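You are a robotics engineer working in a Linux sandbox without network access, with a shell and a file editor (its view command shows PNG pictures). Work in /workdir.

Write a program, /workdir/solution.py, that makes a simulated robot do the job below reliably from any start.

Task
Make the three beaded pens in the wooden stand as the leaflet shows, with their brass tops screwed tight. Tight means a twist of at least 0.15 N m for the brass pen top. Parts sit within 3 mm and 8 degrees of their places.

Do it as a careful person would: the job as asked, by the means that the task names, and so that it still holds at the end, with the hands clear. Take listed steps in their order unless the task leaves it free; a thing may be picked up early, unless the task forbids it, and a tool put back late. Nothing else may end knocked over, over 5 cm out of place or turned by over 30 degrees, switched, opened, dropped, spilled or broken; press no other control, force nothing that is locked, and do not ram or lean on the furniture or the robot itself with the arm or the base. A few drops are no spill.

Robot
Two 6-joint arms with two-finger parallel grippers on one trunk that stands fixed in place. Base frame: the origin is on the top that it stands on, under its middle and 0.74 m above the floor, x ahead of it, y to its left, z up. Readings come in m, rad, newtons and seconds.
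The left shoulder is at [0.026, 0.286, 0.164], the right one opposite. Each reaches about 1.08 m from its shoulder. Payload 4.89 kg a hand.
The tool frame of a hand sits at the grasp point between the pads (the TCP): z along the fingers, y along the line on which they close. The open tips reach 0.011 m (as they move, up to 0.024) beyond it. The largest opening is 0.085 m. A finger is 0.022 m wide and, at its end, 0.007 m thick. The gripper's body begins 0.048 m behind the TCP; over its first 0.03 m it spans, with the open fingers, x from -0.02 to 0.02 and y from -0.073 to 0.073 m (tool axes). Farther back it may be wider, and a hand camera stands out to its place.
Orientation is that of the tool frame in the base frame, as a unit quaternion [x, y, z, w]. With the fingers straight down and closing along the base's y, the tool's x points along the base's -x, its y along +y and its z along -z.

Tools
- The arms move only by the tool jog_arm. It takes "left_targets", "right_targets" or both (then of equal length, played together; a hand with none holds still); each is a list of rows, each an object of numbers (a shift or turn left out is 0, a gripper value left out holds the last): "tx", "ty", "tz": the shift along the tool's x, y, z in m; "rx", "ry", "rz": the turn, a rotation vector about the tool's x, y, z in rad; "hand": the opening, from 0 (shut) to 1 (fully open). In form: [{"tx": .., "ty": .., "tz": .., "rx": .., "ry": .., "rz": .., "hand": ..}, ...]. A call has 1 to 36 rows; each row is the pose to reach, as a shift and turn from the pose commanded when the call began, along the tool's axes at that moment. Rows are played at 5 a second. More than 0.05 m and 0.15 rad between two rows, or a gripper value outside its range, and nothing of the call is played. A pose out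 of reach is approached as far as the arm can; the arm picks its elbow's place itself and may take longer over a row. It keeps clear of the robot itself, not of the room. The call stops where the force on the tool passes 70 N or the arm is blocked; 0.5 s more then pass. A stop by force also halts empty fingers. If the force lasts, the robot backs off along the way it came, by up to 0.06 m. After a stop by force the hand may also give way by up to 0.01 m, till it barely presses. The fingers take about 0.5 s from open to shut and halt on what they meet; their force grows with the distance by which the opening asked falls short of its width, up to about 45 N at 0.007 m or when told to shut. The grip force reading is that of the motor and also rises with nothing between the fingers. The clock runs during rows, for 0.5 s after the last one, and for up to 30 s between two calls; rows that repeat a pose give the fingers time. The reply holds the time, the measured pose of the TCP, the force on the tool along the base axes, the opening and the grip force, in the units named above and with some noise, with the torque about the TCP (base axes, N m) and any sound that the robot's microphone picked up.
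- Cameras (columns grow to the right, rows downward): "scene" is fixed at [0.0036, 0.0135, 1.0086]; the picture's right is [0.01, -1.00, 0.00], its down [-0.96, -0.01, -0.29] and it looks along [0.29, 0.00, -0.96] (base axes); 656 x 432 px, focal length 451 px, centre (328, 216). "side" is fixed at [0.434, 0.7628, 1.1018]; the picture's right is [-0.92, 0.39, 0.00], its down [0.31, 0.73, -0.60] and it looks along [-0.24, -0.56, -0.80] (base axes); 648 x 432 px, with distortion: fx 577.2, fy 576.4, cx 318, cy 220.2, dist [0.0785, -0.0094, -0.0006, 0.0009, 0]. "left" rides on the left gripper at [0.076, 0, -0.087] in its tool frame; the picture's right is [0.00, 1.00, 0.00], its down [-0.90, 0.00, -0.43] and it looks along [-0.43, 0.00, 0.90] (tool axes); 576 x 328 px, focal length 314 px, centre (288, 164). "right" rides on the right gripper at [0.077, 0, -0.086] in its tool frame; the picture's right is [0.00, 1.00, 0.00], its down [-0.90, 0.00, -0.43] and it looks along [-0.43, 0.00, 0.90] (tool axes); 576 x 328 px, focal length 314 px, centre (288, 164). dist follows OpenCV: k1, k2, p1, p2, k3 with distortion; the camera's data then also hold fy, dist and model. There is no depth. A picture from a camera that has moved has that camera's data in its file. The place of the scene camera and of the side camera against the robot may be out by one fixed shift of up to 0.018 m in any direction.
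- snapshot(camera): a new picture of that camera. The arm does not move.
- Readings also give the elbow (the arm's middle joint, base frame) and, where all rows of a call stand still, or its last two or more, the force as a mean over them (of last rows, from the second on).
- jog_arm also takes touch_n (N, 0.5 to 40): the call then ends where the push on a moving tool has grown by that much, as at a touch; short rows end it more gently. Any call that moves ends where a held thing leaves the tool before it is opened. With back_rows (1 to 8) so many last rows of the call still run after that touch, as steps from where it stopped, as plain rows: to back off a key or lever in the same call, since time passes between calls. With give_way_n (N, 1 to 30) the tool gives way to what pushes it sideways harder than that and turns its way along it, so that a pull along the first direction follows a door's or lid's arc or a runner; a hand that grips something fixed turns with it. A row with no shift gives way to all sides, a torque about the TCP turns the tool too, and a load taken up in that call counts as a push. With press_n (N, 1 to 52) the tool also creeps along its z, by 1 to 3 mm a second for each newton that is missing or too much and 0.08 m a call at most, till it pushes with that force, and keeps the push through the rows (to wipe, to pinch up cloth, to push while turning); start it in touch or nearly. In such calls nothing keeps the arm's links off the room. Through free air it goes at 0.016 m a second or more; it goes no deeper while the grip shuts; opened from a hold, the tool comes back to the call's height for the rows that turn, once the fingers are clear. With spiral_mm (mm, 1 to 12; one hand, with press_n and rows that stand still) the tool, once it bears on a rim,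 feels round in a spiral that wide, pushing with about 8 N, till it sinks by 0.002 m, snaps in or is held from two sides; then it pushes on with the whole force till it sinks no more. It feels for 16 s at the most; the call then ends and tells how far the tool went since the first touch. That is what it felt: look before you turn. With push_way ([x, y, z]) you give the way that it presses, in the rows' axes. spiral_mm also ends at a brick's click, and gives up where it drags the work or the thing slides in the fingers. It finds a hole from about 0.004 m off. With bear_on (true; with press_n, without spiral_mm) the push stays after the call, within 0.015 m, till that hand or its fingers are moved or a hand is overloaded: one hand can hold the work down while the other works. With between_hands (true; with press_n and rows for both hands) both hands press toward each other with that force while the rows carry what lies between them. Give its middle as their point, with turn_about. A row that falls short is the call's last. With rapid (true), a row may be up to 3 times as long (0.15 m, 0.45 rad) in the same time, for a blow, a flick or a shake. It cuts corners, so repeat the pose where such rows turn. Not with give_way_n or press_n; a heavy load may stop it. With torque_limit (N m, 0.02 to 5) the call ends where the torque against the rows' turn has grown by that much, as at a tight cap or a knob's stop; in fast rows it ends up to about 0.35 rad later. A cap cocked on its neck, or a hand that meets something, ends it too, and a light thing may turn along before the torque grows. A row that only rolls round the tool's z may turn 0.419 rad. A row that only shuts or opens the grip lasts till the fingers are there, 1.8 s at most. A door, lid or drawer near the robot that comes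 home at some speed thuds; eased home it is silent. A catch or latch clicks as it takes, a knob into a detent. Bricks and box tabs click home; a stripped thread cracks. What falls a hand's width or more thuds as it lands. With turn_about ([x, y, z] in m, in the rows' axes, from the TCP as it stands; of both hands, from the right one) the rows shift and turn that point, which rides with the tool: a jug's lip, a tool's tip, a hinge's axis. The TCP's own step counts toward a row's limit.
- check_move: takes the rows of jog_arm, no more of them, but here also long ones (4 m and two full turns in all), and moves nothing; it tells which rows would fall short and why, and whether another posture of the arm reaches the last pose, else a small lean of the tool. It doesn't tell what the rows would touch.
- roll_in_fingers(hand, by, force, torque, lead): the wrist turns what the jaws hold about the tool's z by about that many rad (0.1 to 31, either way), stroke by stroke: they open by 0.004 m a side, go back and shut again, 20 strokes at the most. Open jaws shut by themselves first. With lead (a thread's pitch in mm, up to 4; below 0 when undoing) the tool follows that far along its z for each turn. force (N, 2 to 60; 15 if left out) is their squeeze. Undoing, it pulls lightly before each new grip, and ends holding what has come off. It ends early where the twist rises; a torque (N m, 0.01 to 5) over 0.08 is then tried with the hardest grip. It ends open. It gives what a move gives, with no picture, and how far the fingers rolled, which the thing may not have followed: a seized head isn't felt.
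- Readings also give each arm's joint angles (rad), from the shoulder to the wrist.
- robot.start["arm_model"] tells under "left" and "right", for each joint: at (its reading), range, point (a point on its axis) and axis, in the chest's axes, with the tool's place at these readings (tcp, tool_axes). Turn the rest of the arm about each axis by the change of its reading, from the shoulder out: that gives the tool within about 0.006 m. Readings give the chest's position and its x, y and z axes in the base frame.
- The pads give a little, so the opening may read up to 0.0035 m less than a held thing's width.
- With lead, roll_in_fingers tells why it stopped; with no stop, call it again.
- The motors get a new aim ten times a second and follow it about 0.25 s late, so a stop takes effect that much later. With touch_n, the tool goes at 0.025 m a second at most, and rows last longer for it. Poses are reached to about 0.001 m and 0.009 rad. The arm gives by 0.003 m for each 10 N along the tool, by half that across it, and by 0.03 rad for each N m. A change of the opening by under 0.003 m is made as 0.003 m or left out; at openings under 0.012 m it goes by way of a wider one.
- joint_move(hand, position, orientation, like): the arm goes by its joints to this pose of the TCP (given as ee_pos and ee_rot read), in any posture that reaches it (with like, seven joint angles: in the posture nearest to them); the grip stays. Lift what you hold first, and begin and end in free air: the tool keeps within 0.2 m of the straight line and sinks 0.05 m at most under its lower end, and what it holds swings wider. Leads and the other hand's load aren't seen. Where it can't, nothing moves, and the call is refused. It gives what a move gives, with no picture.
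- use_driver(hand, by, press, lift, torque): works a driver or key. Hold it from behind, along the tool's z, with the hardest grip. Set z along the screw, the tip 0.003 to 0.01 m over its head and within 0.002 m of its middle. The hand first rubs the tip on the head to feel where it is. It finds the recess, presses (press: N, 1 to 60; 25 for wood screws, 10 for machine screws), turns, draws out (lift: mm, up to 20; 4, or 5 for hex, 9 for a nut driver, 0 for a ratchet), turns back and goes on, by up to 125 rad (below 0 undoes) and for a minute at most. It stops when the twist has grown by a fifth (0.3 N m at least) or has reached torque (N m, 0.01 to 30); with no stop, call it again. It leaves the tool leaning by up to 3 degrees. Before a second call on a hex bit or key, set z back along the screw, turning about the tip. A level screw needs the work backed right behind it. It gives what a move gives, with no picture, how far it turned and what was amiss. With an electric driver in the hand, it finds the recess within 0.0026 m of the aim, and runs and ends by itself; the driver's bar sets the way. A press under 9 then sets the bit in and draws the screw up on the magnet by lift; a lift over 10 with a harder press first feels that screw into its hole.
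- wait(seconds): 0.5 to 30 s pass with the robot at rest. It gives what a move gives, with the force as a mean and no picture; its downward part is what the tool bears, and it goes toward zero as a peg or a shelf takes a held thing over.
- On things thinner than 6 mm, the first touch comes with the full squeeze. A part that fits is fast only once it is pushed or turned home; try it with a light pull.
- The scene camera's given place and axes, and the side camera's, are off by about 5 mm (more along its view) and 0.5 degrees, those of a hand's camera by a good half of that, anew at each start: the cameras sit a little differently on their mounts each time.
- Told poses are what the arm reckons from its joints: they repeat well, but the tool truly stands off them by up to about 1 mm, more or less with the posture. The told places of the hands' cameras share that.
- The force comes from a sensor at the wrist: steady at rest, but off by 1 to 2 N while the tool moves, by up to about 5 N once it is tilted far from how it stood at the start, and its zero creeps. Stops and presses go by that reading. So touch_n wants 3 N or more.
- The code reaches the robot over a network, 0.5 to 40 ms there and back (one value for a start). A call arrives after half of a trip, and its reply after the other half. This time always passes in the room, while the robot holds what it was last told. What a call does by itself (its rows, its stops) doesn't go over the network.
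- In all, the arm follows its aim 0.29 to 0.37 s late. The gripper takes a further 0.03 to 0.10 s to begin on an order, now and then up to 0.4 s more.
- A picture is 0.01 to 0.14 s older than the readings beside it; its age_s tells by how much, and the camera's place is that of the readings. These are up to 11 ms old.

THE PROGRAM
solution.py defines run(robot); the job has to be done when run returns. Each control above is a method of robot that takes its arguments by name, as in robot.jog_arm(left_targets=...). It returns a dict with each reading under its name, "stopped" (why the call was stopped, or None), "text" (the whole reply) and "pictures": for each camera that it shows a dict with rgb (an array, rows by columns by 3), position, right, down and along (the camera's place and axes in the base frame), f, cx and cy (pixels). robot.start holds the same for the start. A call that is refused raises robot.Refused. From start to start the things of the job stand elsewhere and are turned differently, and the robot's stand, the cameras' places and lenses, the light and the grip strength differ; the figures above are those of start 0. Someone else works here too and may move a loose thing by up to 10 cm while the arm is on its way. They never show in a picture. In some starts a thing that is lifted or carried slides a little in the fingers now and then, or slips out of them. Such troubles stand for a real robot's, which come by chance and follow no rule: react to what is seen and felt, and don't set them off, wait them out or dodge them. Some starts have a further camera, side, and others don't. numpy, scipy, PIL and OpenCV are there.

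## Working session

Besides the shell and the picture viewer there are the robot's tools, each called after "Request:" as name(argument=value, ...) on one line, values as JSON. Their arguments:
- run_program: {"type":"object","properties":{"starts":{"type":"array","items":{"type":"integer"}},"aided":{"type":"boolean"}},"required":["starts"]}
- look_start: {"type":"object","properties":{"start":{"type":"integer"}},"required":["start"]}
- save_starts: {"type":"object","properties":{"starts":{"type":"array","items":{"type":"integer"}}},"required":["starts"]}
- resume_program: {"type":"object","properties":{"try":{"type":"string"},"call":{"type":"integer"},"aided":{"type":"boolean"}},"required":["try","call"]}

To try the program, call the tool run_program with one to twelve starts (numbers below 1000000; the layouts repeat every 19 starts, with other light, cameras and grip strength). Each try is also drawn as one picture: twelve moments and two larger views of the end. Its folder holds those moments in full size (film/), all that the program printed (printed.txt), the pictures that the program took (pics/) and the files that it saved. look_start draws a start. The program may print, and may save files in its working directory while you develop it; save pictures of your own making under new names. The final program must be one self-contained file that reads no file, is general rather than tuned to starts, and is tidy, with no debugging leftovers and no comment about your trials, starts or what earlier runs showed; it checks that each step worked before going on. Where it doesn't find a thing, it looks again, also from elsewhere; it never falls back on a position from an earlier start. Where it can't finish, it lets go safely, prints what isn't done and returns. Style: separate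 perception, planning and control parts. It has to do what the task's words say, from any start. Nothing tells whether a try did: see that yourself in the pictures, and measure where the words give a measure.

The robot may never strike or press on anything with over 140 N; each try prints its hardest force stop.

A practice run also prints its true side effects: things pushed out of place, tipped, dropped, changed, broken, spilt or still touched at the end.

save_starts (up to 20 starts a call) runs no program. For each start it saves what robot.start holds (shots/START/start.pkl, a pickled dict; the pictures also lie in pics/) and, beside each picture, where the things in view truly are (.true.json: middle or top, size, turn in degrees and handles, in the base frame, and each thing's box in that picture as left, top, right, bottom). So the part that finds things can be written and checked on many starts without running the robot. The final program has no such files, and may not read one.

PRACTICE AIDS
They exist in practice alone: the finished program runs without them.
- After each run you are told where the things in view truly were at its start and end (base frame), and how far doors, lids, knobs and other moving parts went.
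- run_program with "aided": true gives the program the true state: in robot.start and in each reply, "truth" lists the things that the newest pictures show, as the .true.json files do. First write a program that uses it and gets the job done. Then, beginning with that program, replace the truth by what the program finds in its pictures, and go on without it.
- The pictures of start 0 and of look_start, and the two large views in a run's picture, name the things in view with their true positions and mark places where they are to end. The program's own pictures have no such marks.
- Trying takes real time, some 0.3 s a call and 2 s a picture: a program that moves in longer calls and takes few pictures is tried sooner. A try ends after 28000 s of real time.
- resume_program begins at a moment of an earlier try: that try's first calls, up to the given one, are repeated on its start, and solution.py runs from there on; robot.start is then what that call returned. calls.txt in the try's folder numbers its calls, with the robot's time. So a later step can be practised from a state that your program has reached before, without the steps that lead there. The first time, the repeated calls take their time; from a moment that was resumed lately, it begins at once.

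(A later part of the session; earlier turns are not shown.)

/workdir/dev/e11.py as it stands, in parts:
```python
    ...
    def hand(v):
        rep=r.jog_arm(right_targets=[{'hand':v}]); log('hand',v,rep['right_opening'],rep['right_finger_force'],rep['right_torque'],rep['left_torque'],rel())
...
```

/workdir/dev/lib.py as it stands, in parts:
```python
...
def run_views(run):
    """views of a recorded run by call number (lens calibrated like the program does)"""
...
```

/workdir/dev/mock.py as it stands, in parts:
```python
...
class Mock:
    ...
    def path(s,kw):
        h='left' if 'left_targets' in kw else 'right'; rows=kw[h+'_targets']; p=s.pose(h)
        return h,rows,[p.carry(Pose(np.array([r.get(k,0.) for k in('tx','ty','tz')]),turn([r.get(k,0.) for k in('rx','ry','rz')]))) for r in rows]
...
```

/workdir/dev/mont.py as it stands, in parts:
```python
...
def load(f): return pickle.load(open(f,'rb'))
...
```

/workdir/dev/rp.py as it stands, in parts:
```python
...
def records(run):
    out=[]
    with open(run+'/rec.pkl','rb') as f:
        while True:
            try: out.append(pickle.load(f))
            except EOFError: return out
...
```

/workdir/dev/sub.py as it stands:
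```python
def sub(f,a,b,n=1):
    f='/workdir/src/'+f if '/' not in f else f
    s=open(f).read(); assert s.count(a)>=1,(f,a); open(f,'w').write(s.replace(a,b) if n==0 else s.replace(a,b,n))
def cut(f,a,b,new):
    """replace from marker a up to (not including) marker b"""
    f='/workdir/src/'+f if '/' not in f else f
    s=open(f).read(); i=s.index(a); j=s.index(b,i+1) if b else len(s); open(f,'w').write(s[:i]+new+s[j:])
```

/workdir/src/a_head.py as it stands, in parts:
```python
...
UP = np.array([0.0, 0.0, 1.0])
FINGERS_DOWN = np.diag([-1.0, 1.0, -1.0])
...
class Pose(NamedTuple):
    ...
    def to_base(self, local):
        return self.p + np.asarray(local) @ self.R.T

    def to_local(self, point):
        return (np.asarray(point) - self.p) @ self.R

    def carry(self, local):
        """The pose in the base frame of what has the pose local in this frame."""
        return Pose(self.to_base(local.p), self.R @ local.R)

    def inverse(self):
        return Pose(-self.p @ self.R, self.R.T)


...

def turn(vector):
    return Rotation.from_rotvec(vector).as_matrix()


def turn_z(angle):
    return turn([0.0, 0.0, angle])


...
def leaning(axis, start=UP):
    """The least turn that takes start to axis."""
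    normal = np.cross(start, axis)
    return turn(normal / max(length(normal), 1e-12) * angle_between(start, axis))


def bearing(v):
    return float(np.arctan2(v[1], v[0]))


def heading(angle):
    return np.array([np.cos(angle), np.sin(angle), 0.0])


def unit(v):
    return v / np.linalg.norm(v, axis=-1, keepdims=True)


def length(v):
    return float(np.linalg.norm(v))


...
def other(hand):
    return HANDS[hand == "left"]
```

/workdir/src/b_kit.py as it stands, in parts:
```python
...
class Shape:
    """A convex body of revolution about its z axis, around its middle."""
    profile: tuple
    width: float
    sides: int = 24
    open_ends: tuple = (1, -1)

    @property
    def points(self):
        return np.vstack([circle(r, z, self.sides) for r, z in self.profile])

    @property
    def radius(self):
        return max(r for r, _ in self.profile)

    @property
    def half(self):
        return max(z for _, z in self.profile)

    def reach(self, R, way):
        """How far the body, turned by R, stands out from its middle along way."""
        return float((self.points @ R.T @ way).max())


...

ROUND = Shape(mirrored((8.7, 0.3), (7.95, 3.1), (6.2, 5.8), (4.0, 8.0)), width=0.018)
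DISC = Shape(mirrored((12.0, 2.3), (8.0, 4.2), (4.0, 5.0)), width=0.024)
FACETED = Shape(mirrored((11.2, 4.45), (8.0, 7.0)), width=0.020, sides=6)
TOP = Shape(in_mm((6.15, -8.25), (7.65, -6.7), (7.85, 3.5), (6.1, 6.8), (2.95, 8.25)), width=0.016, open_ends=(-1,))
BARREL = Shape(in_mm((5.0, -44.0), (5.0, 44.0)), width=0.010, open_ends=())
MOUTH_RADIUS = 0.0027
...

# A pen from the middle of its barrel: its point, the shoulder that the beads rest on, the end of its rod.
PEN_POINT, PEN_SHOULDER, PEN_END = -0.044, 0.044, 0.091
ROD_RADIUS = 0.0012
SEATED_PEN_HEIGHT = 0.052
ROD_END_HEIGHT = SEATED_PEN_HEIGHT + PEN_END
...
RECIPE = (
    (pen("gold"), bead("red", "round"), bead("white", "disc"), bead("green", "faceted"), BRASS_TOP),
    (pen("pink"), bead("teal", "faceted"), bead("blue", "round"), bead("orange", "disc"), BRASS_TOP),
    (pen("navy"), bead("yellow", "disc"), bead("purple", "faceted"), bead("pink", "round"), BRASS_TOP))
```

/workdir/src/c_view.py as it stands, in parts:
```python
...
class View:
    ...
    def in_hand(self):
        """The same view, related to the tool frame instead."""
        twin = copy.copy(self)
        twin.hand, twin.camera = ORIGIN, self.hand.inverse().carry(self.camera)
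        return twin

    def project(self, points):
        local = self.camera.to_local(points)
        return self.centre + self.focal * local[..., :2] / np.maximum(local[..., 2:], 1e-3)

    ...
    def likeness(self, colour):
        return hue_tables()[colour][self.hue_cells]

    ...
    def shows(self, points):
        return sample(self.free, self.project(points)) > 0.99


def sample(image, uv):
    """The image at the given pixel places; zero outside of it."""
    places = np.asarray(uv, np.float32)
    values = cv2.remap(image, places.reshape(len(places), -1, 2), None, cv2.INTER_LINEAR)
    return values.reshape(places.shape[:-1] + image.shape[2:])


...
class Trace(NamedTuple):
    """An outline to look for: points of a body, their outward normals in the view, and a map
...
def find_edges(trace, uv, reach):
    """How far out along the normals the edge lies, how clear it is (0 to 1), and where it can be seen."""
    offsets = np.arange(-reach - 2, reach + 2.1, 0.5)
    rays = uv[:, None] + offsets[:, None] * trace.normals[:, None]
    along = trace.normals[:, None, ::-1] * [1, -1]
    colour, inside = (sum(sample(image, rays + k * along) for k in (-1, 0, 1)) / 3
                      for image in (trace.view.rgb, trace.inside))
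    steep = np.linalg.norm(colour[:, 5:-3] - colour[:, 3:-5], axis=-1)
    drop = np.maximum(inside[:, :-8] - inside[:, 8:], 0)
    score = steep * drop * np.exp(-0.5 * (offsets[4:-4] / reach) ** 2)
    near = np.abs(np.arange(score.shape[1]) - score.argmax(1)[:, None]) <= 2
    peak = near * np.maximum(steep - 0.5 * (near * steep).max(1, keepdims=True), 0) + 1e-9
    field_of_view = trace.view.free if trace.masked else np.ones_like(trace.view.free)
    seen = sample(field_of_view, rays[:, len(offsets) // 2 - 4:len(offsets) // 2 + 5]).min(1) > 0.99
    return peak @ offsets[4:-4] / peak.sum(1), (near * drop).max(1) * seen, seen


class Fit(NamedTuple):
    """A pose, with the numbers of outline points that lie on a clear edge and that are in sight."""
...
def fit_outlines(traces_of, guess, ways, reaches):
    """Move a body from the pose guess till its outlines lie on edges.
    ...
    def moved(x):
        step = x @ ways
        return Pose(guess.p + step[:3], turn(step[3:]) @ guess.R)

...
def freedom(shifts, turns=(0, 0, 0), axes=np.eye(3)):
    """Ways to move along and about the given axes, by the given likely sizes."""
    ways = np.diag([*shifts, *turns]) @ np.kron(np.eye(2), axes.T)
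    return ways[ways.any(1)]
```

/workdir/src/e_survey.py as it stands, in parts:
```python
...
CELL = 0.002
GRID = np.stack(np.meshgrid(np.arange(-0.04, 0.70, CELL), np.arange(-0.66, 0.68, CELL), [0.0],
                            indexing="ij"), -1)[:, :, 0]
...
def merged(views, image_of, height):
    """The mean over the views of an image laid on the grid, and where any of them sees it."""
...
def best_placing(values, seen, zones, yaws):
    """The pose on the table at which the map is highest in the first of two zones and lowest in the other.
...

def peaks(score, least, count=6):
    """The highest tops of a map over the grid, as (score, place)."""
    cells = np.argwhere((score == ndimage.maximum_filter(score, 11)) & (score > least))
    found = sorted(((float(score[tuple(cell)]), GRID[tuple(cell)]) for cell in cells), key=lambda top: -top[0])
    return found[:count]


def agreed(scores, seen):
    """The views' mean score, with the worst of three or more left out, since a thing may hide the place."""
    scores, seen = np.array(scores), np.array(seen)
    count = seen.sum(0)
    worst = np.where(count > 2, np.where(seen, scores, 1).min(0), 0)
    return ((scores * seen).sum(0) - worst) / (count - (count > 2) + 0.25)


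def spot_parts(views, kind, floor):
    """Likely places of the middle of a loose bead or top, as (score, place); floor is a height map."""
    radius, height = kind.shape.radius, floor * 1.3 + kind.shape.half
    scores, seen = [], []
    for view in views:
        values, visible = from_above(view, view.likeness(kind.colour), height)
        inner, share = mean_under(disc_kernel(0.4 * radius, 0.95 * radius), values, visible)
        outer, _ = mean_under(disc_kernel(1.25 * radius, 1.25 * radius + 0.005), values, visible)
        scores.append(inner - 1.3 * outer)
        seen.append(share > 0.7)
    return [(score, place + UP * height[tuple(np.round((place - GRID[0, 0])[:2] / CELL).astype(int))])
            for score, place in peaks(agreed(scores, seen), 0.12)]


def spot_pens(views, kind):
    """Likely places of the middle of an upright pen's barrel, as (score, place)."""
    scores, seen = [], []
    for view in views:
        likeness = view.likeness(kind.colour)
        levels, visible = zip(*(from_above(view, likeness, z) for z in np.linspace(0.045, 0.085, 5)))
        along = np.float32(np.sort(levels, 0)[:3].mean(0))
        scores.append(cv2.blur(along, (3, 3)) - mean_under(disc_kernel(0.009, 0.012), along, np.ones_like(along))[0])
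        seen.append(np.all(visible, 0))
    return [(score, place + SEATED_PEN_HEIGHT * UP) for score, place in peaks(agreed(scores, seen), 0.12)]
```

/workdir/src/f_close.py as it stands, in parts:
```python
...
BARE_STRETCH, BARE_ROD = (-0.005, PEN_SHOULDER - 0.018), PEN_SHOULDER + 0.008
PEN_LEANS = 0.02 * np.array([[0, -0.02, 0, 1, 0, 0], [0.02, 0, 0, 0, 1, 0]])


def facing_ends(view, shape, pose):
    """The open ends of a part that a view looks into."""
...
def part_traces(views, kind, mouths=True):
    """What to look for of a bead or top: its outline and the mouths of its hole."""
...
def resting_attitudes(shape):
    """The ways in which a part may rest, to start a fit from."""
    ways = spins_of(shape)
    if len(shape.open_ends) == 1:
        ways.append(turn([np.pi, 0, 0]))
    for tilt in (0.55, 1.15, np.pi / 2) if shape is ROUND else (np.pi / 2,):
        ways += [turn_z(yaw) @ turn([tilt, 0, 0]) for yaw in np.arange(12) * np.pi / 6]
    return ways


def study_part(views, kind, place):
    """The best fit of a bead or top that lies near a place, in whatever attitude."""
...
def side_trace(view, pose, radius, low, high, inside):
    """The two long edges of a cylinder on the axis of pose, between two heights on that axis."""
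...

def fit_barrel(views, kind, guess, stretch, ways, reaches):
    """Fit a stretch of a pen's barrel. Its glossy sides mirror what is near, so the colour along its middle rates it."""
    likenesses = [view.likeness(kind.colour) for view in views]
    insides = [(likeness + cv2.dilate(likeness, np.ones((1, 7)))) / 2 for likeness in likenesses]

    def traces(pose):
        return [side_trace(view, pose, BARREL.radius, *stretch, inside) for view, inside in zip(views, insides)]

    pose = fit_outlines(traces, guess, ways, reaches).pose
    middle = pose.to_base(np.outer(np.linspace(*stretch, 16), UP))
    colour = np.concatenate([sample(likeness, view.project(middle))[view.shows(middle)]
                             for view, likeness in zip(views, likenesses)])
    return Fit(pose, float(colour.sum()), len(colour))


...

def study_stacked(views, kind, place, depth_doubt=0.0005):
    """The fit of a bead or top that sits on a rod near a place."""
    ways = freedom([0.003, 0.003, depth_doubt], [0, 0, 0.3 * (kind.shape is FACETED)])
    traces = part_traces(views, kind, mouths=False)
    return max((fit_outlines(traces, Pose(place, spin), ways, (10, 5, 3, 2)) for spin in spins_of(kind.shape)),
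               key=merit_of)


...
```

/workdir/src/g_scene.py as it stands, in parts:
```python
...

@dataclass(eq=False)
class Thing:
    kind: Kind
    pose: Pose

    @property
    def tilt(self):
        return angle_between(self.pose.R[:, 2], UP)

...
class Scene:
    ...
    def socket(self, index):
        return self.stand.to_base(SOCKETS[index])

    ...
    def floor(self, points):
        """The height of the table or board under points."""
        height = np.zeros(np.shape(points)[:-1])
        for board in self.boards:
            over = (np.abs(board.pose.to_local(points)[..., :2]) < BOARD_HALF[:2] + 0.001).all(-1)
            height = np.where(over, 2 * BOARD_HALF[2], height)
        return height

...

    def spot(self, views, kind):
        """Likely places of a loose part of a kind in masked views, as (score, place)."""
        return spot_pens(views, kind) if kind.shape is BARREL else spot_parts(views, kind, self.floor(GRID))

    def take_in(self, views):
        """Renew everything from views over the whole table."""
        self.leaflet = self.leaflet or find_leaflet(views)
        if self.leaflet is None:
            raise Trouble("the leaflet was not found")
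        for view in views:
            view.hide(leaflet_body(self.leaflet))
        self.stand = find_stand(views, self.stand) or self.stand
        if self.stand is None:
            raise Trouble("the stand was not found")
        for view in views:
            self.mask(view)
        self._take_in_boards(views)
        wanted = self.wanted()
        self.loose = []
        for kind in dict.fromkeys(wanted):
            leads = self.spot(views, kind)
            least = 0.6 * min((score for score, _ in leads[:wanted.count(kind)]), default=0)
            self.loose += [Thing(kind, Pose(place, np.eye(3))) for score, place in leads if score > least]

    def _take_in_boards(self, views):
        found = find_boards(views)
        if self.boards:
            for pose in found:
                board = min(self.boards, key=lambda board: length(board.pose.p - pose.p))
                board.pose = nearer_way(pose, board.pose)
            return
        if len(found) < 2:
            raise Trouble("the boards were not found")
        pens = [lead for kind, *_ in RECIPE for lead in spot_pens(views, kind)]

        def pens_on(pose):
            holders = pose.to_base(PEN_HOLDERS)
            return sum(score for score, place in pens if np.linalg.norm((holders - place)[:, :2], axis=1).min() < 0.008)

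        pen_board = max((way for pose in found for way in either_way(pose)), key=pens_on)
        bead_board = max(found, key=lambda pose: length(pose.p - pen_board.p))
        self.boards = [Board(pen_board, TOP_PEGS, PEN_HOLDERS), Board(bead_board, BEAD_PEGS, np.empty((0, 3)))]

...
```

```bash
cd /workdir; for r in runs/024_start*; do echo "$r $(grep -E 'wring|tighten DONE' $r/log.txt | awk '{printf "%s ", ($3=="wring")?$4:"|"}')"; done; cat > tmp/wr.py <<'E'
import sys; sys.path.insert(0,'dev')
from lib import *
run=sys.argv[1]
r=records('/workdir/runs/'+run); last=r[0][2]; idle=None; line=''
for i,(n,kw,rep) in enumerate(r):
    if n=='jog_arm':
        h='left' if 'left_targets' in kw else 'right'; rows=kw[h+'_targets']
        R=Rotation.from_quat(rep[h+'_ee_rot']).as_matrix(); o=other(h)
        if rows==[{'hand':0.0}]: 
            idle=np.array(last[h+'_torque']); idle2=np.array(last[o+'_torque']); 
            if line: print(line); line=''
        if rows==[{'rz':0.06}]*3:
            if not line: line='#%d grip %.0f/%.0f open %.1f F %s: '%(i,rep[h+'_finger_force'],rep[o+'_finger_force'],1000*rep[o+'_opening'],rep[o+'_contact_force'])
            line+='%.0f '%(1000*(idle-rep[h+'_torque'])@R[:,2])
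    if isinstance(rep,dict) and 'left_ee_pos' in rep: last=rep
print(line)
E
for r in 17 2 3 4 9 14 18; do echo $r; python3 tmp/wr.py 024_start$r; done
```

```text
runs/024_start0 
runs/024_start1 
runs/024_start14 0.185 | 0.180 | 0.180 0.175 0.200 | 
runs/024_start16 0.190 | 0.195 | 
runs/024_start17 0.175 0.191 | 0.180 | 0.165 0.165 0.165 | 
runs/024_start18 0.171 0.186 | 0.180 | 0.198 | 
runs/024_start2 0.173 0.165 0.199 | 0.170 0.185 | 0.185 | 
runs/024_start3 0.195 | 0.185 | 0.180 | 
runs/024_start4 0.189 | 0.175 0.170 0.186 | 0.180 | 
runs/024_start5 0.200 | 0.165 0.180 | 
runs/024_start7 0.185 | 0.140 0.180 | 0.176 0.180 0.184 | 
runs/024_start9 0.160 0.171 0.155 | 0.170 0.180 | 0.185 | 
17
#549 grip 36/36 open 10.0 F [0.9, 0.7, 1.7]: 69 89 109 109 159 140 99 139 170 180 170 170 139 
#566 grip 36/37 open 9.7 F [1.1, -0.5, 1.2]: 130 169 190 190 170 130 140 179 179 190 191 181 139 
#638 grip 36/36 open 9.7 F [1.1, 0.7, 0.9]: 110 160 160 170 190 150 150 110 120 150 190 170 160 
#925 grip 36/35 open 9.7 F [-2.3, 0.8, 0.5]: 140 140 120 90 60 71 100 150 160 170 160 130 120 
#942 grip 36/35 open 9.7 F [-2.0, -0.2, 0.4]: 110 130 151 160 170 150 110 110 130 180 140 170 130 
#959 grip 36/36 open 10.0 F [-1.5, -1.0, 1.0]: 139 100 150 170 150 170 130 80 130 150 170 160 159 

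2
#637 grip 42/42 open 10.1 F [0.0, -0.6, -0.5]: 89 99 99 148 98 119 141 179 168 148 118 110 139 
#654 grip 43/43 open 9.5 F [-0.8, -0.9, -0.1]: 160 150 150 120 89 59 61 71 140 169 160 138 69 
#671 grip 43/43 open 9.5 F [-0.8, -0.5, 0.0]: 148 168 177 177 177 157 136 139 167 199 199 177 146 
#746 grip 43/43 open 9.5 F [4.0, 0.7, 1.8]: 140 110 70 70 80 80 150 160 180 120 130 100 139 
#763 grip 42/43 open 9.5 F [6.2, 0.7, 1.4]: 140 180 190 180 190 170 120 110 149 190 180 170 100 
#836 grip 43/43 open 9.5 F [-0.8, 3.3, 1.7]: 180 190 140 200 140 120 140 160 170 190 160 140 120 

3
#614 grip 34/34 open 9.5 F [1.5, -2.9, 0.1]: 170 180 180 180 130 150 170 190 200 180 150 130 150 
#687 grip 34/33 open 9.5 F [2.8, -1.2, 1.6]: 90 120 140 170 190 180 180 170 140 130 160 170 150 
#762 grip 34/34 open 9.5 F [-2.4, -3.2, 7.4]: 70 80 90 110 120 110 181 180 150 150 140 140 170 
4
#564 grip 34/34 open 10.1 F [-0.8, 0.0, 1.1]: 94 113 90 159 125 112 126 93 97 136 147 185 192 
#637 grip 34/34 open 9.7 F [-0.6, 0.4, 0.5]: -0 29 79 100 150 150 181 160 190 150 120 140 150 
#654 grip 34/34 open 9.7 F [-1.9, 0.7, 0.7]: 181 160 181 151 100 120 150 150 180 140 140 120 140 
#671 grip 33/34 open 9.7 F [-0.9, 0.9, 0.5]: 171 181 190 160 141 131 150 161 170 160 140 100 121 
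#746 grip 34/34 open 9.7 F [-1.5, -1.5, 0.8]: 190 170 140 120 120 150 170 180 170 150 120 110 110 

9
#604 grip 37/37 open 10.0 F [1.8, 0.7, 0.1]: 179 140 140 109 139 160 160 139 140 120 120 149 170 
#621 grip 37/37 open 9.6 F [1.3, -0.1, 0.4]: 150 160 130 90 110 150 180 161 141 131 91 141 161 
#638 grip 37/38 open 9.6 F [0.9, 0.1, -0.5]: 160 150 129 120 110 109 150 150 160 130 100 110 119 
#710 grip 37/36 open 9.6 F [0.9, -1.1, 0.5]: 60 70 100 90 90 170 170 170 150 140 110 130 150 
#727 grip 37/37 open 9.6 F [1.1, 0.7, -0.2]: 190 170 140 120 140 150 180 180 170 150 100 150 150 
#801 grip 37/37 open 9.6 F [-0.7, -0.5, -0.7]: 10 50 80 111 130 140 160 180 191 170 140 120 160 
14
#486 grip 42/42 open 9.6 F [0.4, 0.1, 0.3]: 180 180 190 170 140 130 140 190 180 170 160 139 129 
#559 grip 42/42 open 9.9 F [4.6, 5.1, -0.7]: 150 157 139 128 119 137 181 179 159 140 109 137 178 
#631 grip 42/42 open 9.6 F [2.3, 4.1, -1.6]: 80 90 80 100 80 100 100 160 180 180 160 130 110 
#648 grip 42/42 open 9.6 F [2.8, 4.1, -1.2]: 140 160 170 180 160 150 100 150 170 170 180 160 110 
#665 grip 42/42 open 9.6 F [3.6, 3.7, -1.5]: 139 140 180 170 180 160 130 150 160 199 200 180 141 

18
#495 grip 44/44 open 9.6 F [4.4, -0.8, 3.1]: 162 180 161 131 111 130 159 150 171 150 71 120 162 
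#512 grip 44/44 open 9.6 F [3.7, -0.1, 3.6]: 190 182 180 151 119 150 171 190 169 170 128 130 170 
#584 grip 44/44 open 9.6 F [7.9, -1.5, 4.0]: 70 80 90 80 100 180 180 180 120 120 150 160 160 
#656 grip 44/44 open 9.6 F [8.6, -1.9, 5.2]: 138 169 199 197 198 188 148 128 149 179 170 188 168 
```

```bash
cd /workdir
python3 - <<'E'
import sys; sys.path.insert(0,'dev')
from sub import sub,cut
sub('src/b_kit.py','''# A pen from the middle of its barrel: its point, the shoulder that the beads rest on, the end of its rod.
PEN_POINT, PEN_SHOULDER, PEN_END = -0.044, 0.044, 0.091
''','''# A pen from the middle of its barrel: its point, the shoulder that the beads rest on, the end of its rod.
PEN_POINT, PEN_SHOULDER, PEN_END = -0.044, 0.044, 0.091
PEN_PAINT = (-0.032, 0.040)
''')
sub('src/b_kit.py','''    """A convex body of revolution about its z axis, around its middle."""
    profile: tuple
    width: float
    sides: int = 24
    open_ends: tuple = (1, -1)
''','''    """A convex body of revolution about its z axis, around its middle, and the tilts at which it can lie."""
    profile: tuple
    width: float
    sides: int = 24
    open_ends: tuple = (1, -1)
    lies_at: tuple = (np.pi / 2,)
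''')
sub('src/b_kit.py','''(4.0, 8.0)), width=0.018)''','''(4.0, 8.0)), width=0.018, lies_at=(0.55, 1.15, 1.57))''')
sub('src/b_kit.py','''(2.95, 8.25)), width=0.016, open_ends=(-1,))''','''(2.95, 8.25)), width=0.016,
            open_ends=(-1,), lies_at=(1.52, 2.15, 2.77))''')
sub('src/f_close.py','''    for tilt in (0.55, 1.15, np.pi / 2) if shape is ROUND else (np.pi / 2,):
''','''    for tilt in shape.lies_at:
''')

# ---- survey ----
sub('src/e_survey.py','''    """Likely places of the middle of a loose bead or top, as (score, place); floor is a height map."""''',
'''    """Likely poses of a loose bead or top, taken to be upright, as (score, pose); floor is a height map."""''')
sub('src/e_survey.py','''    return [(score, place + UP * height[tuple(np.round((place - GRID[0, 0])[:2] / CELL).astype(int))])
            for score, place in peaks(agreed(scores, seen), 0.12)]
''','''    return peaks(agreed(scores, seen), height)
''')
cut('src/e_survey.py','def peaks(','def agreed(','''def peaks(score, height, least=0.12, count=6):
    """The highest tops of a map over the grid, as (score, upright pose at that height)."""
    places = GRID + np.multiply.outer(height, UP)
    cells = np.argwhere((score == ndimage.maximum_filter(score, 11)) & (score > least))
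    found = [(float(score[tuple(cell)]), upright_at(places[tuple(cell)])) for cell in cells]
    return likeliest_first(found)[:count]


def likeliest_first(leads):
    return sorted(leads, key=lambda lead: -lead[0])


''')
sub('src/e_survey.py','''def spot_pens(views, kind):
    """Likely places of the middle of an upright pen's barrel, as (score, place)."""''','''def spot_standing_pens(views, kind):
    """Likely poses of an upright pen, as (score, pose)."""''')
sub('src/e_survey.py','''    return [(score, place + SEATED_PEN_HEIGHT * UP) for score, place in peaks(agreed(scores, seen), 0.12)]
''','''    return peaks(agreed(scores, seen), SEATED_PEN_HEIGHT)


def spot_lying_pens(views, kind):
    """The likeliest pose of a pen that lies, in a list of (score, pose); its ends may be the other way round."""
    def zones(x, y):
        along = np.abs(x) < 0.034
        return along & (np.abs(y) < 0.0045), along & (np.abs(y) > 0.012) & (np.abs(y) < 0.022)

    leads = []
    for height in (0.006, 0.016, 0.028):
        values, seen = merged(views, lambda view: view.likeness(kind.colour), height)
        pose, contrast = best_placing(values, seen, zones, np.radians(np.arange(0, 180, 6)))
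        if contrast > 0.2:
            leads.append((float(contrast), Pose(pose.p + height * UP, leaning(pose.R[:, 0]))))
    return likeliest_first(leads)[:1]
''')
sub('src/a_head.py','''def turn(vector):''','''def upright_at(place):
    return Pose(np.array(place, float), np.eye(3))


def turn(vector):''')

# ---- scene ----
cut('src/g_scene.py','    def spot(self','    def take_in(','''    def spot(self, views, kind):
        """Likely poses of a loose part of a kind in masked views, as (score, pose)."""
        if kind.shape is BARREL:
            return likeliest_first(spot_standing_pens(views, kind) + spot_lying_pens(views, kind))
        return spot_parts(views, kind, self.floor(GRID))

''')
sub('src/g_scene.py','''[Thing(kind, Pose(place, np.eye(3))) for score, place in leads if score > least]''','''[Thing(kind, pose) for score, pose in leads if score > least]''')
sub('src/g_scene.py','''for lead in spot_pens(views, kind)]''','''for lead in spot_standing_pens(views, kind)]''')
sub('src/g_scene.py','''            return sum(score for score, place in pens if np.linalg.norm((holders - place)[:, :2], axis=1).min() < 0.008)
''','''            return sum(score for score, lead in pens if np.linalg.norm((holders - lead.p)[:, :2], axis=1).min() < 0.008)
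''')
E
grep -n "np.eye(3))" src/*.py | grep Pose
```

```text
src/a_head.py:57:ORIGIN = Pose(np.zeros(3), np.eye(3))
src/a_head.py:61:    return Pose(np.array(place, float), np.eye(3))
src/f_close.py:48:    middle = fit_outlines(part_traces(views, kind, mouths=False), Pose(place, np.eye(3)), loose, (14, 8, 4)).pose.p
src/f_close.py:92:    barrel = fit_barrel(views, kind, Pose(place, np.eye(3)), BARE_STRETCH,
src/f_close.py:148:    return fit_barrel(views, kind, Pose(np.array([*socket[:2], SEATED_PEN_HEIGHT]), np.eye(3)),
src/f_close.py:193:    fit = fit_barrel([view], kind, Pose(place, np.eye(3)), (-0.012, 0.015),
src/q_path.py:35:    boxes=[(Pose(np.array([-0.02, 0.0, 0.095]), np.eye(3)), np.array([0.10, 0.028, 0.02]))],
src/t_job.py:61:        self.scene.loose.insert(0, Thing(held.kind, Pose(place, np.eye(3))))
src/t_job.py:267:            held = Thing(BRASS_TOP, screw_pose(top.p, UP, 0.0).inverse().carry(Pose(top.p, np.eye(3))))
```

```bash
cd /workdir; python3 - <<'E'
import sys,re; sys.path.insert(0,'dev')
from sub import sub,cut
for f in ('src/f_close.py','src/t_job.py','src/q_path.py'):
    s=open(f).read()
    s=s.replace('Pose(place, np.eye(3))','upright_at(place)').replace('Pose(top.p, np.eye(3))','upright_at(top.p)')
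    s=s.replace('Pose(np.array([*socket[:2], SEATED_PEN_HEIGHT]), np.eye(3))','upright_at([*socket[:2], SEATED_PEN_HEIGHT])')
    s=s.replace('Pose(np.array([-0.02, 0.0, 0.095]), np.eye(3))','upright_at([-0.02, 0.0, 0.095])')
    open(f,'w').write(s)

cut('src/f_close.py','def fit_barrel(','def study_stacked(','''def end_trace(view, pose, inside):
    """The arcs, facing a view, in which the paint on a pen's barrel ends."""
    facing = bearing(pose.to_local(view.camera.p))
    arc = BARREL.radius * np.array([heading(facing + angle) for angle in np.linspace(-0.8, 0.8, 8)])
    low, high = view.project(pose.to_base(np.outer(PEN_PAINT, UP)))
    return Trace(view, np.vstack([arc + height * UP for height in PEN_PAINT]),
                 np.repeat([unit(low - high), unit(high - low)], len(arc), 0), inside)


def paint_traces(views, kind, sides=True):
    """What to look for of the paint on a pen's barrel: its ends and its sides."""
    pairs = [(view, view.likeness(kind.colour)) for view in views]
    return lambda pose: ([end_trace(view, pose, inside) for view, inside in pairs]
                         + [side_trace(view, pose, BARREL.radius, *PEN_PAINT, inside) for view, inside in pairs if sides])


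def fit_barrel(views, kind, guess, stretch, ways, reaches):
    """Fit a stretch of a pen's barrel. Its glossy sides mirror what is near, so it is rated by its middle's colour."""
    likenesses = [view.likeness(kind.colour) for view in views]
    insides = [(likeness + cv2.dilate(likeness, np.ones((1, 7)))) / 2 for likeness in likenesses]

    def traces(pose):
        return [side_trace(view, pose, BARREL.radius, *stretch, inside) for view, inside in zip(views, insides)]

    pose = fit_outlines(traces, guess, ways, reaches).pose
    middle = pose.to_base(np.outer(np.linspace(*stretch, 16), UP))
    colour = np.concatenate([sample(likeness, view.project(middle))[view.shows(middle)]
                             for view, likeness in zip(views, likenesses)])
    return Fit(pose, float(colour.sum()), len(colour))


def fit_rod(views, guess, low, ways, reaches):
    """Fit a pen's rod from a height on the pen to its end."""
    return fit_outlines(lambda pose: [side_trace(view, pose, ROD_RADIUS, low, PEN_END - 0.001, view.streaks)
                                      for view in views], guess, ways, reaches)


def study_standing_pen(views, kind, guess):
    barrel = fit_barrel(views, kind, guess, BARE_STRETCH, freedom([0.006, 0.006, 0], [0.01, 0.01, 0]), (14, 8, 4, 2))
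    ways = np.vstack([freedom([0.0005, 0.0005, 0]), PEN_LEANS])
    rod = fit_rod(views, barrel.pose, BARE_ROD, ways, (5, 3, 2))
    return barrel._replace(pose=rod.pose, hits=barrel.hits * (1 + rod.support))


def rod_contrast(views, pose):
    """How clearly a thin line shows where the rod of a lying pen should be."""
    rod, contrasts = pose.to_base(np.outer(np.linspace(PEN_SHOULDER + 0.012, PEN_END - 0.004, 12), UP)), []
    strip = rod[:, None] + np.outer(np.linspace(-0.004, 0.004, 9), unit(np.cross(pose.R[:, 2], UP)))
    for view in views:
        colours = sample(view.rgb, view.project(strip))
        from_sides = [np.linalg.norm(colours[:, 3:6] - colours[:, [side]], axis=-1) for side in (0, -1)]
        contrasts += list(np.minimum(*from_sides).max(1)[view.shows(strip).all(1)])
    return (sum(contrasts) + 15.0) / (len(contrasts) + 1)


def study_lying_pen(views, kind, guess):
    ways = freedom([0.004, 0.004, 0.008], [0.1, 0.1, 0], guess.R)
    fit = max((fit_outlines(paint_traces(views, kind), guess.moved(shift * guess.R[:, 2]), ways, (20, 12, 6, 3, 2))
               for shift in (-0.016, -0.004, 0.008)), key=merit_of)
    reversed_pose = fit.pose.carry(Pose(sum(PEN_PAINT) * UP, turn([np.pi, 0, 0])))
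    return fit._replace(pose=max(fit.pose, reversed_pose, key=lambda pose: rod_contrast(views, pose)))


def study_loose(views, thing):
    """The best fit of a loose thing near its supposed pose."""
    if thing.kind.shape is not BARREL:
        return study_part(views, thing.kind, thing.pose.p)
    return (study_standing_pen if thing.upright else study_lying_pen)(views, thing.kind, thing.pose)


def shift_of(view, thing):
    """How far a thing stands from where it was seen before; None if it is gone."""
    kind, pose = thing.kind, thing.pose
    if kind.shape is BARREL and thing.upright:
        ways = freedom([0, 0.002, 0], axes=view.hand.R)
        fit = max(fit_rod([view], pose, BARE_ROD, ways, (8, 4, 2)),
                  fit_barrel([view], kind, pose, BARE_STRETCH, ways, (8, 4, 2)), key=support_of)
    else:
        traces = (paint_traces if kind.shape is BARREL else part_traces)([view], kind)
        fit = fit_outlines(traces, pose, freedom([0.002, 0.002, 0]), (8, 4, 2, 2))
    return fit.pose.p - pose.p if fit.support > 0.4 else None


def spins_of(shape):
    return [turn_z(spin) for spin in ((0, 0.35, 0.7) if shape is FACETED else (0,))]


def fit_held_part(views, held, shifts):
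    """Fit a bead or top between the fingers, which may be off by shifts along the tool's axes."""
    views, shape = [view.in_hand() for view in views], held.kind.shape
    ways = freedom(shifts, [0.1 if shape in (ROUND, DISC) else 0.02, 0.12, 0.2])
    return max((fit_outlines(part_traces(views, held.kind), Pose(held.pose.p, held.pose.R @ spin), ways,
                             (10, 5, 3, 2, 2)) for spin in spins_of(shape)), key=merit_of)


def fit_held_pen(view, held):
    """Fit a pen between the fingers, where it may have slid along the pads and swivelled."""
    views = [view.in_hand()]
    sides = fit_barrel(views, held.kind, held.pose, (PEN_POINT + 0.015, 0.02),
                       freedom([0, 0.0003, 0], [0.005, 0, 0], held.pose.R @ leaning(held.pose.R[1], np.eye(3)[1])),
                       (6, 3, 2))
    swivel = np.array([0, 0.06, 0])
    ways = np.vstack([freedom([0.001, 0, 0.003]), [*np.cross(swivel, held.pose.p - PAD_MIDDLE), *swivel]])
    ends = fit_outlines(paint_traces(views, held.kind, sides=False), sides.pose, ways, (14, 8, 4, 2))
    return sides._replace(pose=ends.pose) if ends.support > 0.3 else sides


def as_gripped(view, thing):
    """A thing as the fingers hold it that have just shut on it: midway, and straight if it has straight sides."""
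    p, R = view.hand.inverse().carry(thing.pose)
    if thing.kind.shape not in (ROUND, DISC):
        R = leaning(R[:, 2] * [1, 0, 1], R[:, 2]) @ R
    held = Load(thing.kind, Pose(p * [1, 0, 1], R))
    if thing.kind.shape is not BARREL:
        steady, by_size = (fit_held_part([view], held, shifts) for shifts in (STEADY_SHIFTS, SLIDING_SHIFTS))
        if steady.support > 0.5 and length(steady.pose.p - held.pose.p) < 0.002:
            held.pose, held.size_error = steady.pose, by_size.pose.p - steady.pose.p
    return held


def study_held(view, held):
    """The fit, in the tool frame, of a part between the fingers. If it has slid, its size tells how far off it is."""
    if held.kind.shape is BARREL:
        return fit_held_pen(view, held)
    fit = fit_held_part([view], held, STEADY_SHIFTS)
    if length(fit.pose.p - held.pose.p) < 0.0006:
        return fit
    fit = fit_held_part([view], held, SLIDING_SHIFTS)
    return fit._replace(pose=fit.pose.moved(-held.size_error))


''')
sub('src/f_close.py','''PEN_LEANS = 0.02 * np.array([[0, -0.02, 0, 1, 0, 0], [0.02, 0, 0, 0, 1, 0]])
''','''PEN_LEANS = 0.02 * np.array([[0, -0.02, 0, 1, 0, 0], [0.02, 0, 0, 0, 1, 0]])
STEADY_SHIFTS, SLIDING_SHIFTS = (0.003, 0.0005, 0.0002), (0.003, 0.0005, 0.004)
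PAD_MIDDLE = np.array([0.0, 0.0, 0.015])
''')
sub('src/g_scene.py','''@dataclass(eq=False)
class Board:''','''@dataclass(eq=False)
class Load(Thing):
    """A thing in a hand, posed in the tool frame, and the error in placing it by its size in the picture."""
    size_error: np.ndarray = field(default_factory=lambda: np.zeros(3))


@dataclass(eq=False)
class Board:''')
E
cat > tmp/held3.py <<'E'
import sys; sys.path.insert(0,'dev')
from lib import *
import pickle
H=pickle.load(open('tmp/heldset.pkl','rb')); RV={}; res=[]
for o in H:
    if o['run'] not in RV: RV={o['run']:run_views(o['run'])}
    V=RV[o['run']]; kind=[k for p in RECIPE for k in p if k.name==o['name']][0]; shape=kind.shape
    if o['pitch']>0.1: continue
    held=Load(kind,Pose(o['was'],FINGERS_DOWN))
    if shape is BARREL:
        out=[]
        for k in o['pair']:
            for dx,dz,th in ((0,0,0),(0.001,0.003,0.06),(-0.001,-0.003,-0.06)):
                g=Pose(PAD_MIDDLE+turn([0,th,0])@(held.pose.p-PAD_MIDDLE)+[dx,0,dz],turn([0,th,0])@FINGERS_DOWN)
                f=fit_held_pen(V[k],Load(kind,g)); d=f.pose.to_base(PEN_POINT*UP)-held.pose.to_base(PEN_POINT*UP)
                out.append('%.1f,%.1f'%(1000*d[0],1000*d[2]))
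            out.append('s%.2f |'%f.support)
        print(o['run'][4:],kind.name,*out)
    elif len(sys.argv)>1:
        a,b=[[fit_held_part([V[k]],held,s) for s in (STEADY_SHIFTS,SLIDING_SHIFTS)] for k in o['pair']]
        res.append((o['run'],kind.name,1000*length(a[0].pose.p-b[0].pose.p),1000*(a[1].pose.p-b[1].pose.p)[2],b[0].support))
for key in ('round','disc','faceted','top') if res else ():
    a=np.array([r[2:] for r in res if key in r[1]]); print(key,'steady diff',np.sort(a[:,0])[-6:].round(2),'free dz sd',a[:,1].std().round(2),np.sort(np.abs(a[:,1]))[-4:].round(1),'min sup',np.sort(a[:,2])[:3].round(2))
E
python3 tmp/held3.py 1
```

```text
start1 gold pen 1.2,0.4 14.4,-0.1 0.9,1.2 s0.97 | 5.4,0.8 6.0,0.4 -6.7,-0.2 s0.98 |
start1 pink pen 0.0,0.3 0.1,-0.0 -0.2,0.7 s0.98 | -0.1,0.0 0.0,-0.2 -0.4,0.7 s0.98 |
start1 navy pen 0.8,-0.2 -3.1,7.4 0.3,0.5 s0.81 | 0.4,-0.4 0.6,-0.7 -0.0,0.2 s0.95 |
start14 gold pen -0.3,-0.1 14.4,-0.6 -0.6,0.6 s0.99 | 5.1,0.4 6.2,-0.1 -1.4,0.5 s0.98 |
start14 pink pen 0.2,-0.2 0.3,-0.4 -0.1,0.6 s0.98 | 0.2,-0.1 0.3,-0.3 -0.2,0.6 s0.96 |
start14 navy pen -0.5,0.1 -0.4,-0.1 -0.7,0.7 s0.75 | -0.4,0.1 -0.3,-0.1 -0.6,0.8 s0.85 |
start16 gold pen 1.0,0.1 1.1,-0.1 0.8,0.7 s0.99 | 0.9,-0.2 1.0,-0.4 0.5,0.5 s0.99 |
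start16 pink pen -0.4,0.5 -0.3,0.4 -0.7,1.2 s0.93 | 0.8,0.4 1.0,0.1 0.5,1.1 s0.95 |
start16 navy pen 0.6,0.1 0.8,-0.1 0.3,0.8 s0.83 | 0.6,0.1 0.8,-0.2 0.4,0.8 s0.80 |
start17 gold pen 1.2,0.4 0.6,0.0 0.2,1.0 s0.98 | 5.6,0.7 5.9,0.2 -1.3,0.9 s0.98 |
start17 pink pen -0.8,-0.3 -0.7,-0.5 -1.1,0.4 s0.98 | -0.8,-0.3 -0.7,-0.5 -1.1,0.4 s0.98 |
start17 navy pen -0.1,0.3 0.0,0.1 -0.4,1.0 s0.70 | 0.2,0.3 0.4,0.1 -0.1,1.0 s0.87 |
start18 gold pen 1.1,0.0 1.2,-0.3 0.7,0.8 s0.99 | 7.5,0.4 7.7,-0.2 -0.9,0.6 s0.99 |
start18 pink pen -0.3,0.2 -0.2,-0.0 -0.6,1.0 s0.98 | -0.4,0.3 -0.3,0.0 -0.8,1.0 s0.95 |
start18 navy pen -0.7,0.2 -0.6,0.0 -1.0,0.9 s0.72 | -0.7,0.2 -0.5,-0.0 -0.9,0.9 s0.87 |
start2 gold pen -0.1,-0.3 13.7,-0.8 -0.5,0.4 s0.98 | 5.0,0.0 5.9,-0.4 4.3,0.9 s0.98 |
start2 pink pen -0.7,-0.4 -0.6,-0.5 -1.0,0.4 s0.97 | 0.2,-0.1 0.4,-0.4 -0.1,0.5 s0.94 |
start2 navy pen -0.4,-0.7 -0.3,-0.9 -0.7,-0.1 s0.74 | -0.0,-0.7 0.1,-0.9 -0.2,0.0 s0.89 |
start3 gold pen 0.0,-0.4 0.2,-0.6 -0.3,0.3 s0.98 | 0.1,-0.4 7.4,-0.6 -0.3,0.3 s0.98 |
start3 pink pen -0.5,-0.1 -0.3,-0.3 -0.9,0.5 s0.97 | -0.5,-0.1 -0.4,-0.3 -0.9,0.6 s0.97 |
start3 navy pen -0.3,0.5 -0.2,0.3 -0.6,1.1 s0.72 | -0.3,0.4 -0.1,0.2 -0.4,1.0 s0.85 |
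start4 gold pen 0.5,0.4 14.2,-0.3 0.2,1.1 s0.98 | 6.8,0.7 7.1,0.2 -0.9,0.9 s0.99 |
start4 pink pen 0.0,0.4 0.2,0.2 -0.3,1.2 s0.98 | 0.1,0.5 0.2,0.2 -0.2,1.1 s0.97 |
start4 navy pen 0.8,0.9 1.0,0.7 0.6,1.6 s0.76 | -0.2,0.8 0.1,0.6 -0.6,1.5 s0.81 |
start5 gold pen 1.1,-0.7 1.8,-1.0 0.5,-0.1 s0.98 | 7.0,-0.5 7.3,-1.0 -0.7,-0.3 s0.98 |
start5 pink pen -0.7,0.2 -0.6,-0.0 -0.9,0.8 s0.98 | 0.4,0.2 0.6,-0.0 0.1,1.0 s0.95 |
start5 navy pen 0.6,-0.1 0.7,-0.3 0.3,0.6 s0.85 | 1.0,-0.1 1.2,-0.3 0.6,0.6 s0.87 |
start7 gold pen 1.4,0.4 14.8,-0.4 1.0,1.2 s0.99 | 4.3,0.7 5.4,0.2 -0.6,1.0 s0.98 |
start7 pink pen -0.2,-0.1 -0.0,-0.3 -0.5,0.6 s0.98 | -0.2,-0.0 -0.0,-0.3 -0.5,0.7 s0.97 |
start7 navy pen 0.2,-0.0 0.5,-0.3 -0.3,0.6 s0.71 | 1.3,0.1 1.5,-0.2 0.9,0.8 s0.78 |
start9 gold pen -0.1,-0.3 12.1,-0.6 -0.5,0.4 s0.98 | 5.6,0.1 6.3,-0.4 -1.4,0.3 s0.98 |
start9 pink pen -0.3,-0.0 -0.1,-0.3 -0.6,0.6 s0.98 | -0.3,-0.1 -0.2,-0.2 -0.6,0.6 s0.97 |
start9 navy pen 0.2,0.5 0.3,0.4 -0.1,1.2 s0.73 | 1.0,0.5 1.2,0.4 0.7,1.3 s0.86 |
round steady diff [0.31 0.31 0.5  0.54 0.76 0.83] free dz sd 0.76 [1.3 1.3 1.5 2.3] min sup [0.5  0.55 0.61]
disc steady diff [0.1  0.11 0.11 0.12 0.14 1.95] free dz sd 0.5 [0.8 0.9 1.  2.2] min sup [0.64 0.8  0.81]
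faceted steady diff [0.15 0.17 0.17 0.19 0.21 0.24] free dz sd 0.32 [0.5 0.6 0.6 0.7] min sup [0.58 0.61 0.78]
top steady diff [0.07 0.07 0.1  0.1  0.12 0.13] free dz sd 0.32 [0.6 0.6 0.8 0.8] min sup [0.79 0.81 0.82]
```

```bash
cd /workdir; python3 - <<'E'
import sys,re; sys.path.insert(0,'dev')
from sub import sub,cut
sub('src/c_view.py','''    score = steep * drop * np.exp(-0.5 * (offsets[4:-4] / reach) ** 2)
''','''    free = sample(trace.view.free if trace.masked else np.ones_like(trace.view.free), rays)
    score = steep * drop * free[:, 4:-4] * np.exp(-0.5 * (offsets[4:-4] / reach) ** 2)
''')
sub('src/c_view.py','''    field_of_view = trace.view.free if trace.masked else np.ones_like(trace.view.free)
    seen = sample(field_of_view, rays[:, len(offsets) // 2 - 4:len(offsets) // 2 + 5]).min(1) > 0.99
    return peak @ offsets[4:-4] / peak.sum(1), (near * drop).max(1) * seen, seen
''','''    seen = free[:, np.abs(offsets) <= 2].min(1) > 0.99
    return peak @ offsets[4:-4] / peak.sum(1), (near * drop * free[:, 4:-4]).max(1) * seen, seen
''')
sub('src/f_close.py','< 0.0006:','< 0.0008:')
E
cat > tmp/held4.py <<'E'
import sys; sys.path.insert(0,'dev')
from lib import *
import lib,pickle
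H=pickle.load(open('tmp/heldset.pkl','rb')); RV={}; res=collections.defaultdict(list)
for o in H[::2]:
    if o['run'] not in RV: RV={o['run']:run_views(o['run'])}
    V=RV[o['run']]; kind=[k for p in RECIPE for k in p if k.name==o['name']][0]; shape=kind.shape
    if o['pitch']>0.1 or shape is BARREL or np.abs(o['truth'][1][0]-o['was'])[2]>0.0013: continue
    a,b=(V[k] for k in o['pair'])
    ref=fit_held_part([a],Load(kind,Pose(o['was'],FINGERS_DOWN)),STEADY_SHIFTS).pose
    for px in (0.003,0.001,0.0005):
        S=(px,0.0005,0.004)
        err=fit_held_part([a],Load(kind,ref),S).pose.p-ref.p
        for d in ((0.003,0,0),(0,0,0.003)):
            g=Pose(ref.p+d,turn([0,0.06,0])@ref.R)
            f=fit_held_part([b],Load(kind,g),S)
            res[px,d,kind.name.split()[1]].append(1000*(f.pose.p-err-ref.p)[0])
for k,v in sorted(res.items()): print(k,len(v),'x err mean %.2f sd %.2f max %.1f'%(np.mean(v),np.std(v),np.abs(v).max()))
E
python3 tmp/held4.py
```

```text
(0.0005, (0, 0, 0.003), 'disc') 16 x err mean 0.00 sd 0.05 max 0.1
(0.0005, (0, 0, 0.003), 'faceted') 13 x err mean -0.03 sd 0.07 max 0.2
(0.0005, (0, 0, 0.003), 'round') 15 x err mean -0.07 sd 0.08 max 0.2
(0.0005, (0, 0, 0.003), 'top') 17 x err mean -0.11 sd 0.03 max 0.1
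(0.0005, (0.003, 0, 0), 'disc') 16 x err mean 2.64 sd 0.10 max 2.8
(0.0005, (0.003, 0, 0), 'faceted') 13 x err mean 2.54 sd 0.10 max 2.8
(0.0005, (0.003, 0, 0), 'round') 15 x err mean 2.65 sd 0.14 max 3.0
(0.0005, (0.003, 0, 0), 'top') 17 x err mean 2.76 sd 0.03 max 2.8
(0.001, (0, 0, 0.003), 'disc') 16 x err mean 0.01 sd 0.14 max 0.3
(0.001, (0, 0, 0.003), 'faceted') 13 x err mean -0.03 sd 0.16 max 0.4
(0.001, (0, 0, 0.003), 'round') 15 x err mean -0.40 sd 0.25 max 0.7
(0.001, (0, 0, 0.003), 'top') 17 x err mean -0.35 sd 0.08 max 0.5
(0.001, (0.003, 0, 0), 'disc') 16 x err mean 1.73 sd 0.20 max 2.2
(0.001, (0.003, 0, 0), 'faceted') 13 x err mean 1.12 sd 0.19 max 1.5
(0.001, (0.003, 0, 0), 'round') 15 x err mean 1.51 sd 0.43 max 2.9
(0.001, (0.003, 0, 0), 'top') 17 x err mean 2.19 sd 0.09 max 2.4
(0.003, (0, 0, 0.003), 'disc') 16 x err mean -0.00 sd 0.28 max 0.7
(0.003, (0, 0, 0.003), 'faceted') 13 x err mean 0.02 sd 0.17 max 0.3
(0.003, (0, 0, 0.003), 'round') 15 x err mean -0.75 sd 0.34 max 1.5
(0.003, (0, 0, 0.003), 'top') 17 x err mean -1.08 sd 0.28 max 1.6
(0.003, (0.003, 0, 0), 'disc') 16 x err mean 0.48 sd 0.29 max 1.3
(0.003, (0.003, 0, 0), 'faceted') 13 x err mean 0.27 sd 0.18 max 0.6
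(0.003, (0.003, 0, 0), 'round') 15 x err mean -0.12 sd 0.36 max 0.7
(0.003, (0.003, 0, 0), 'top') 17 x err mean 0.32 sd 0.27 max 0.9
```

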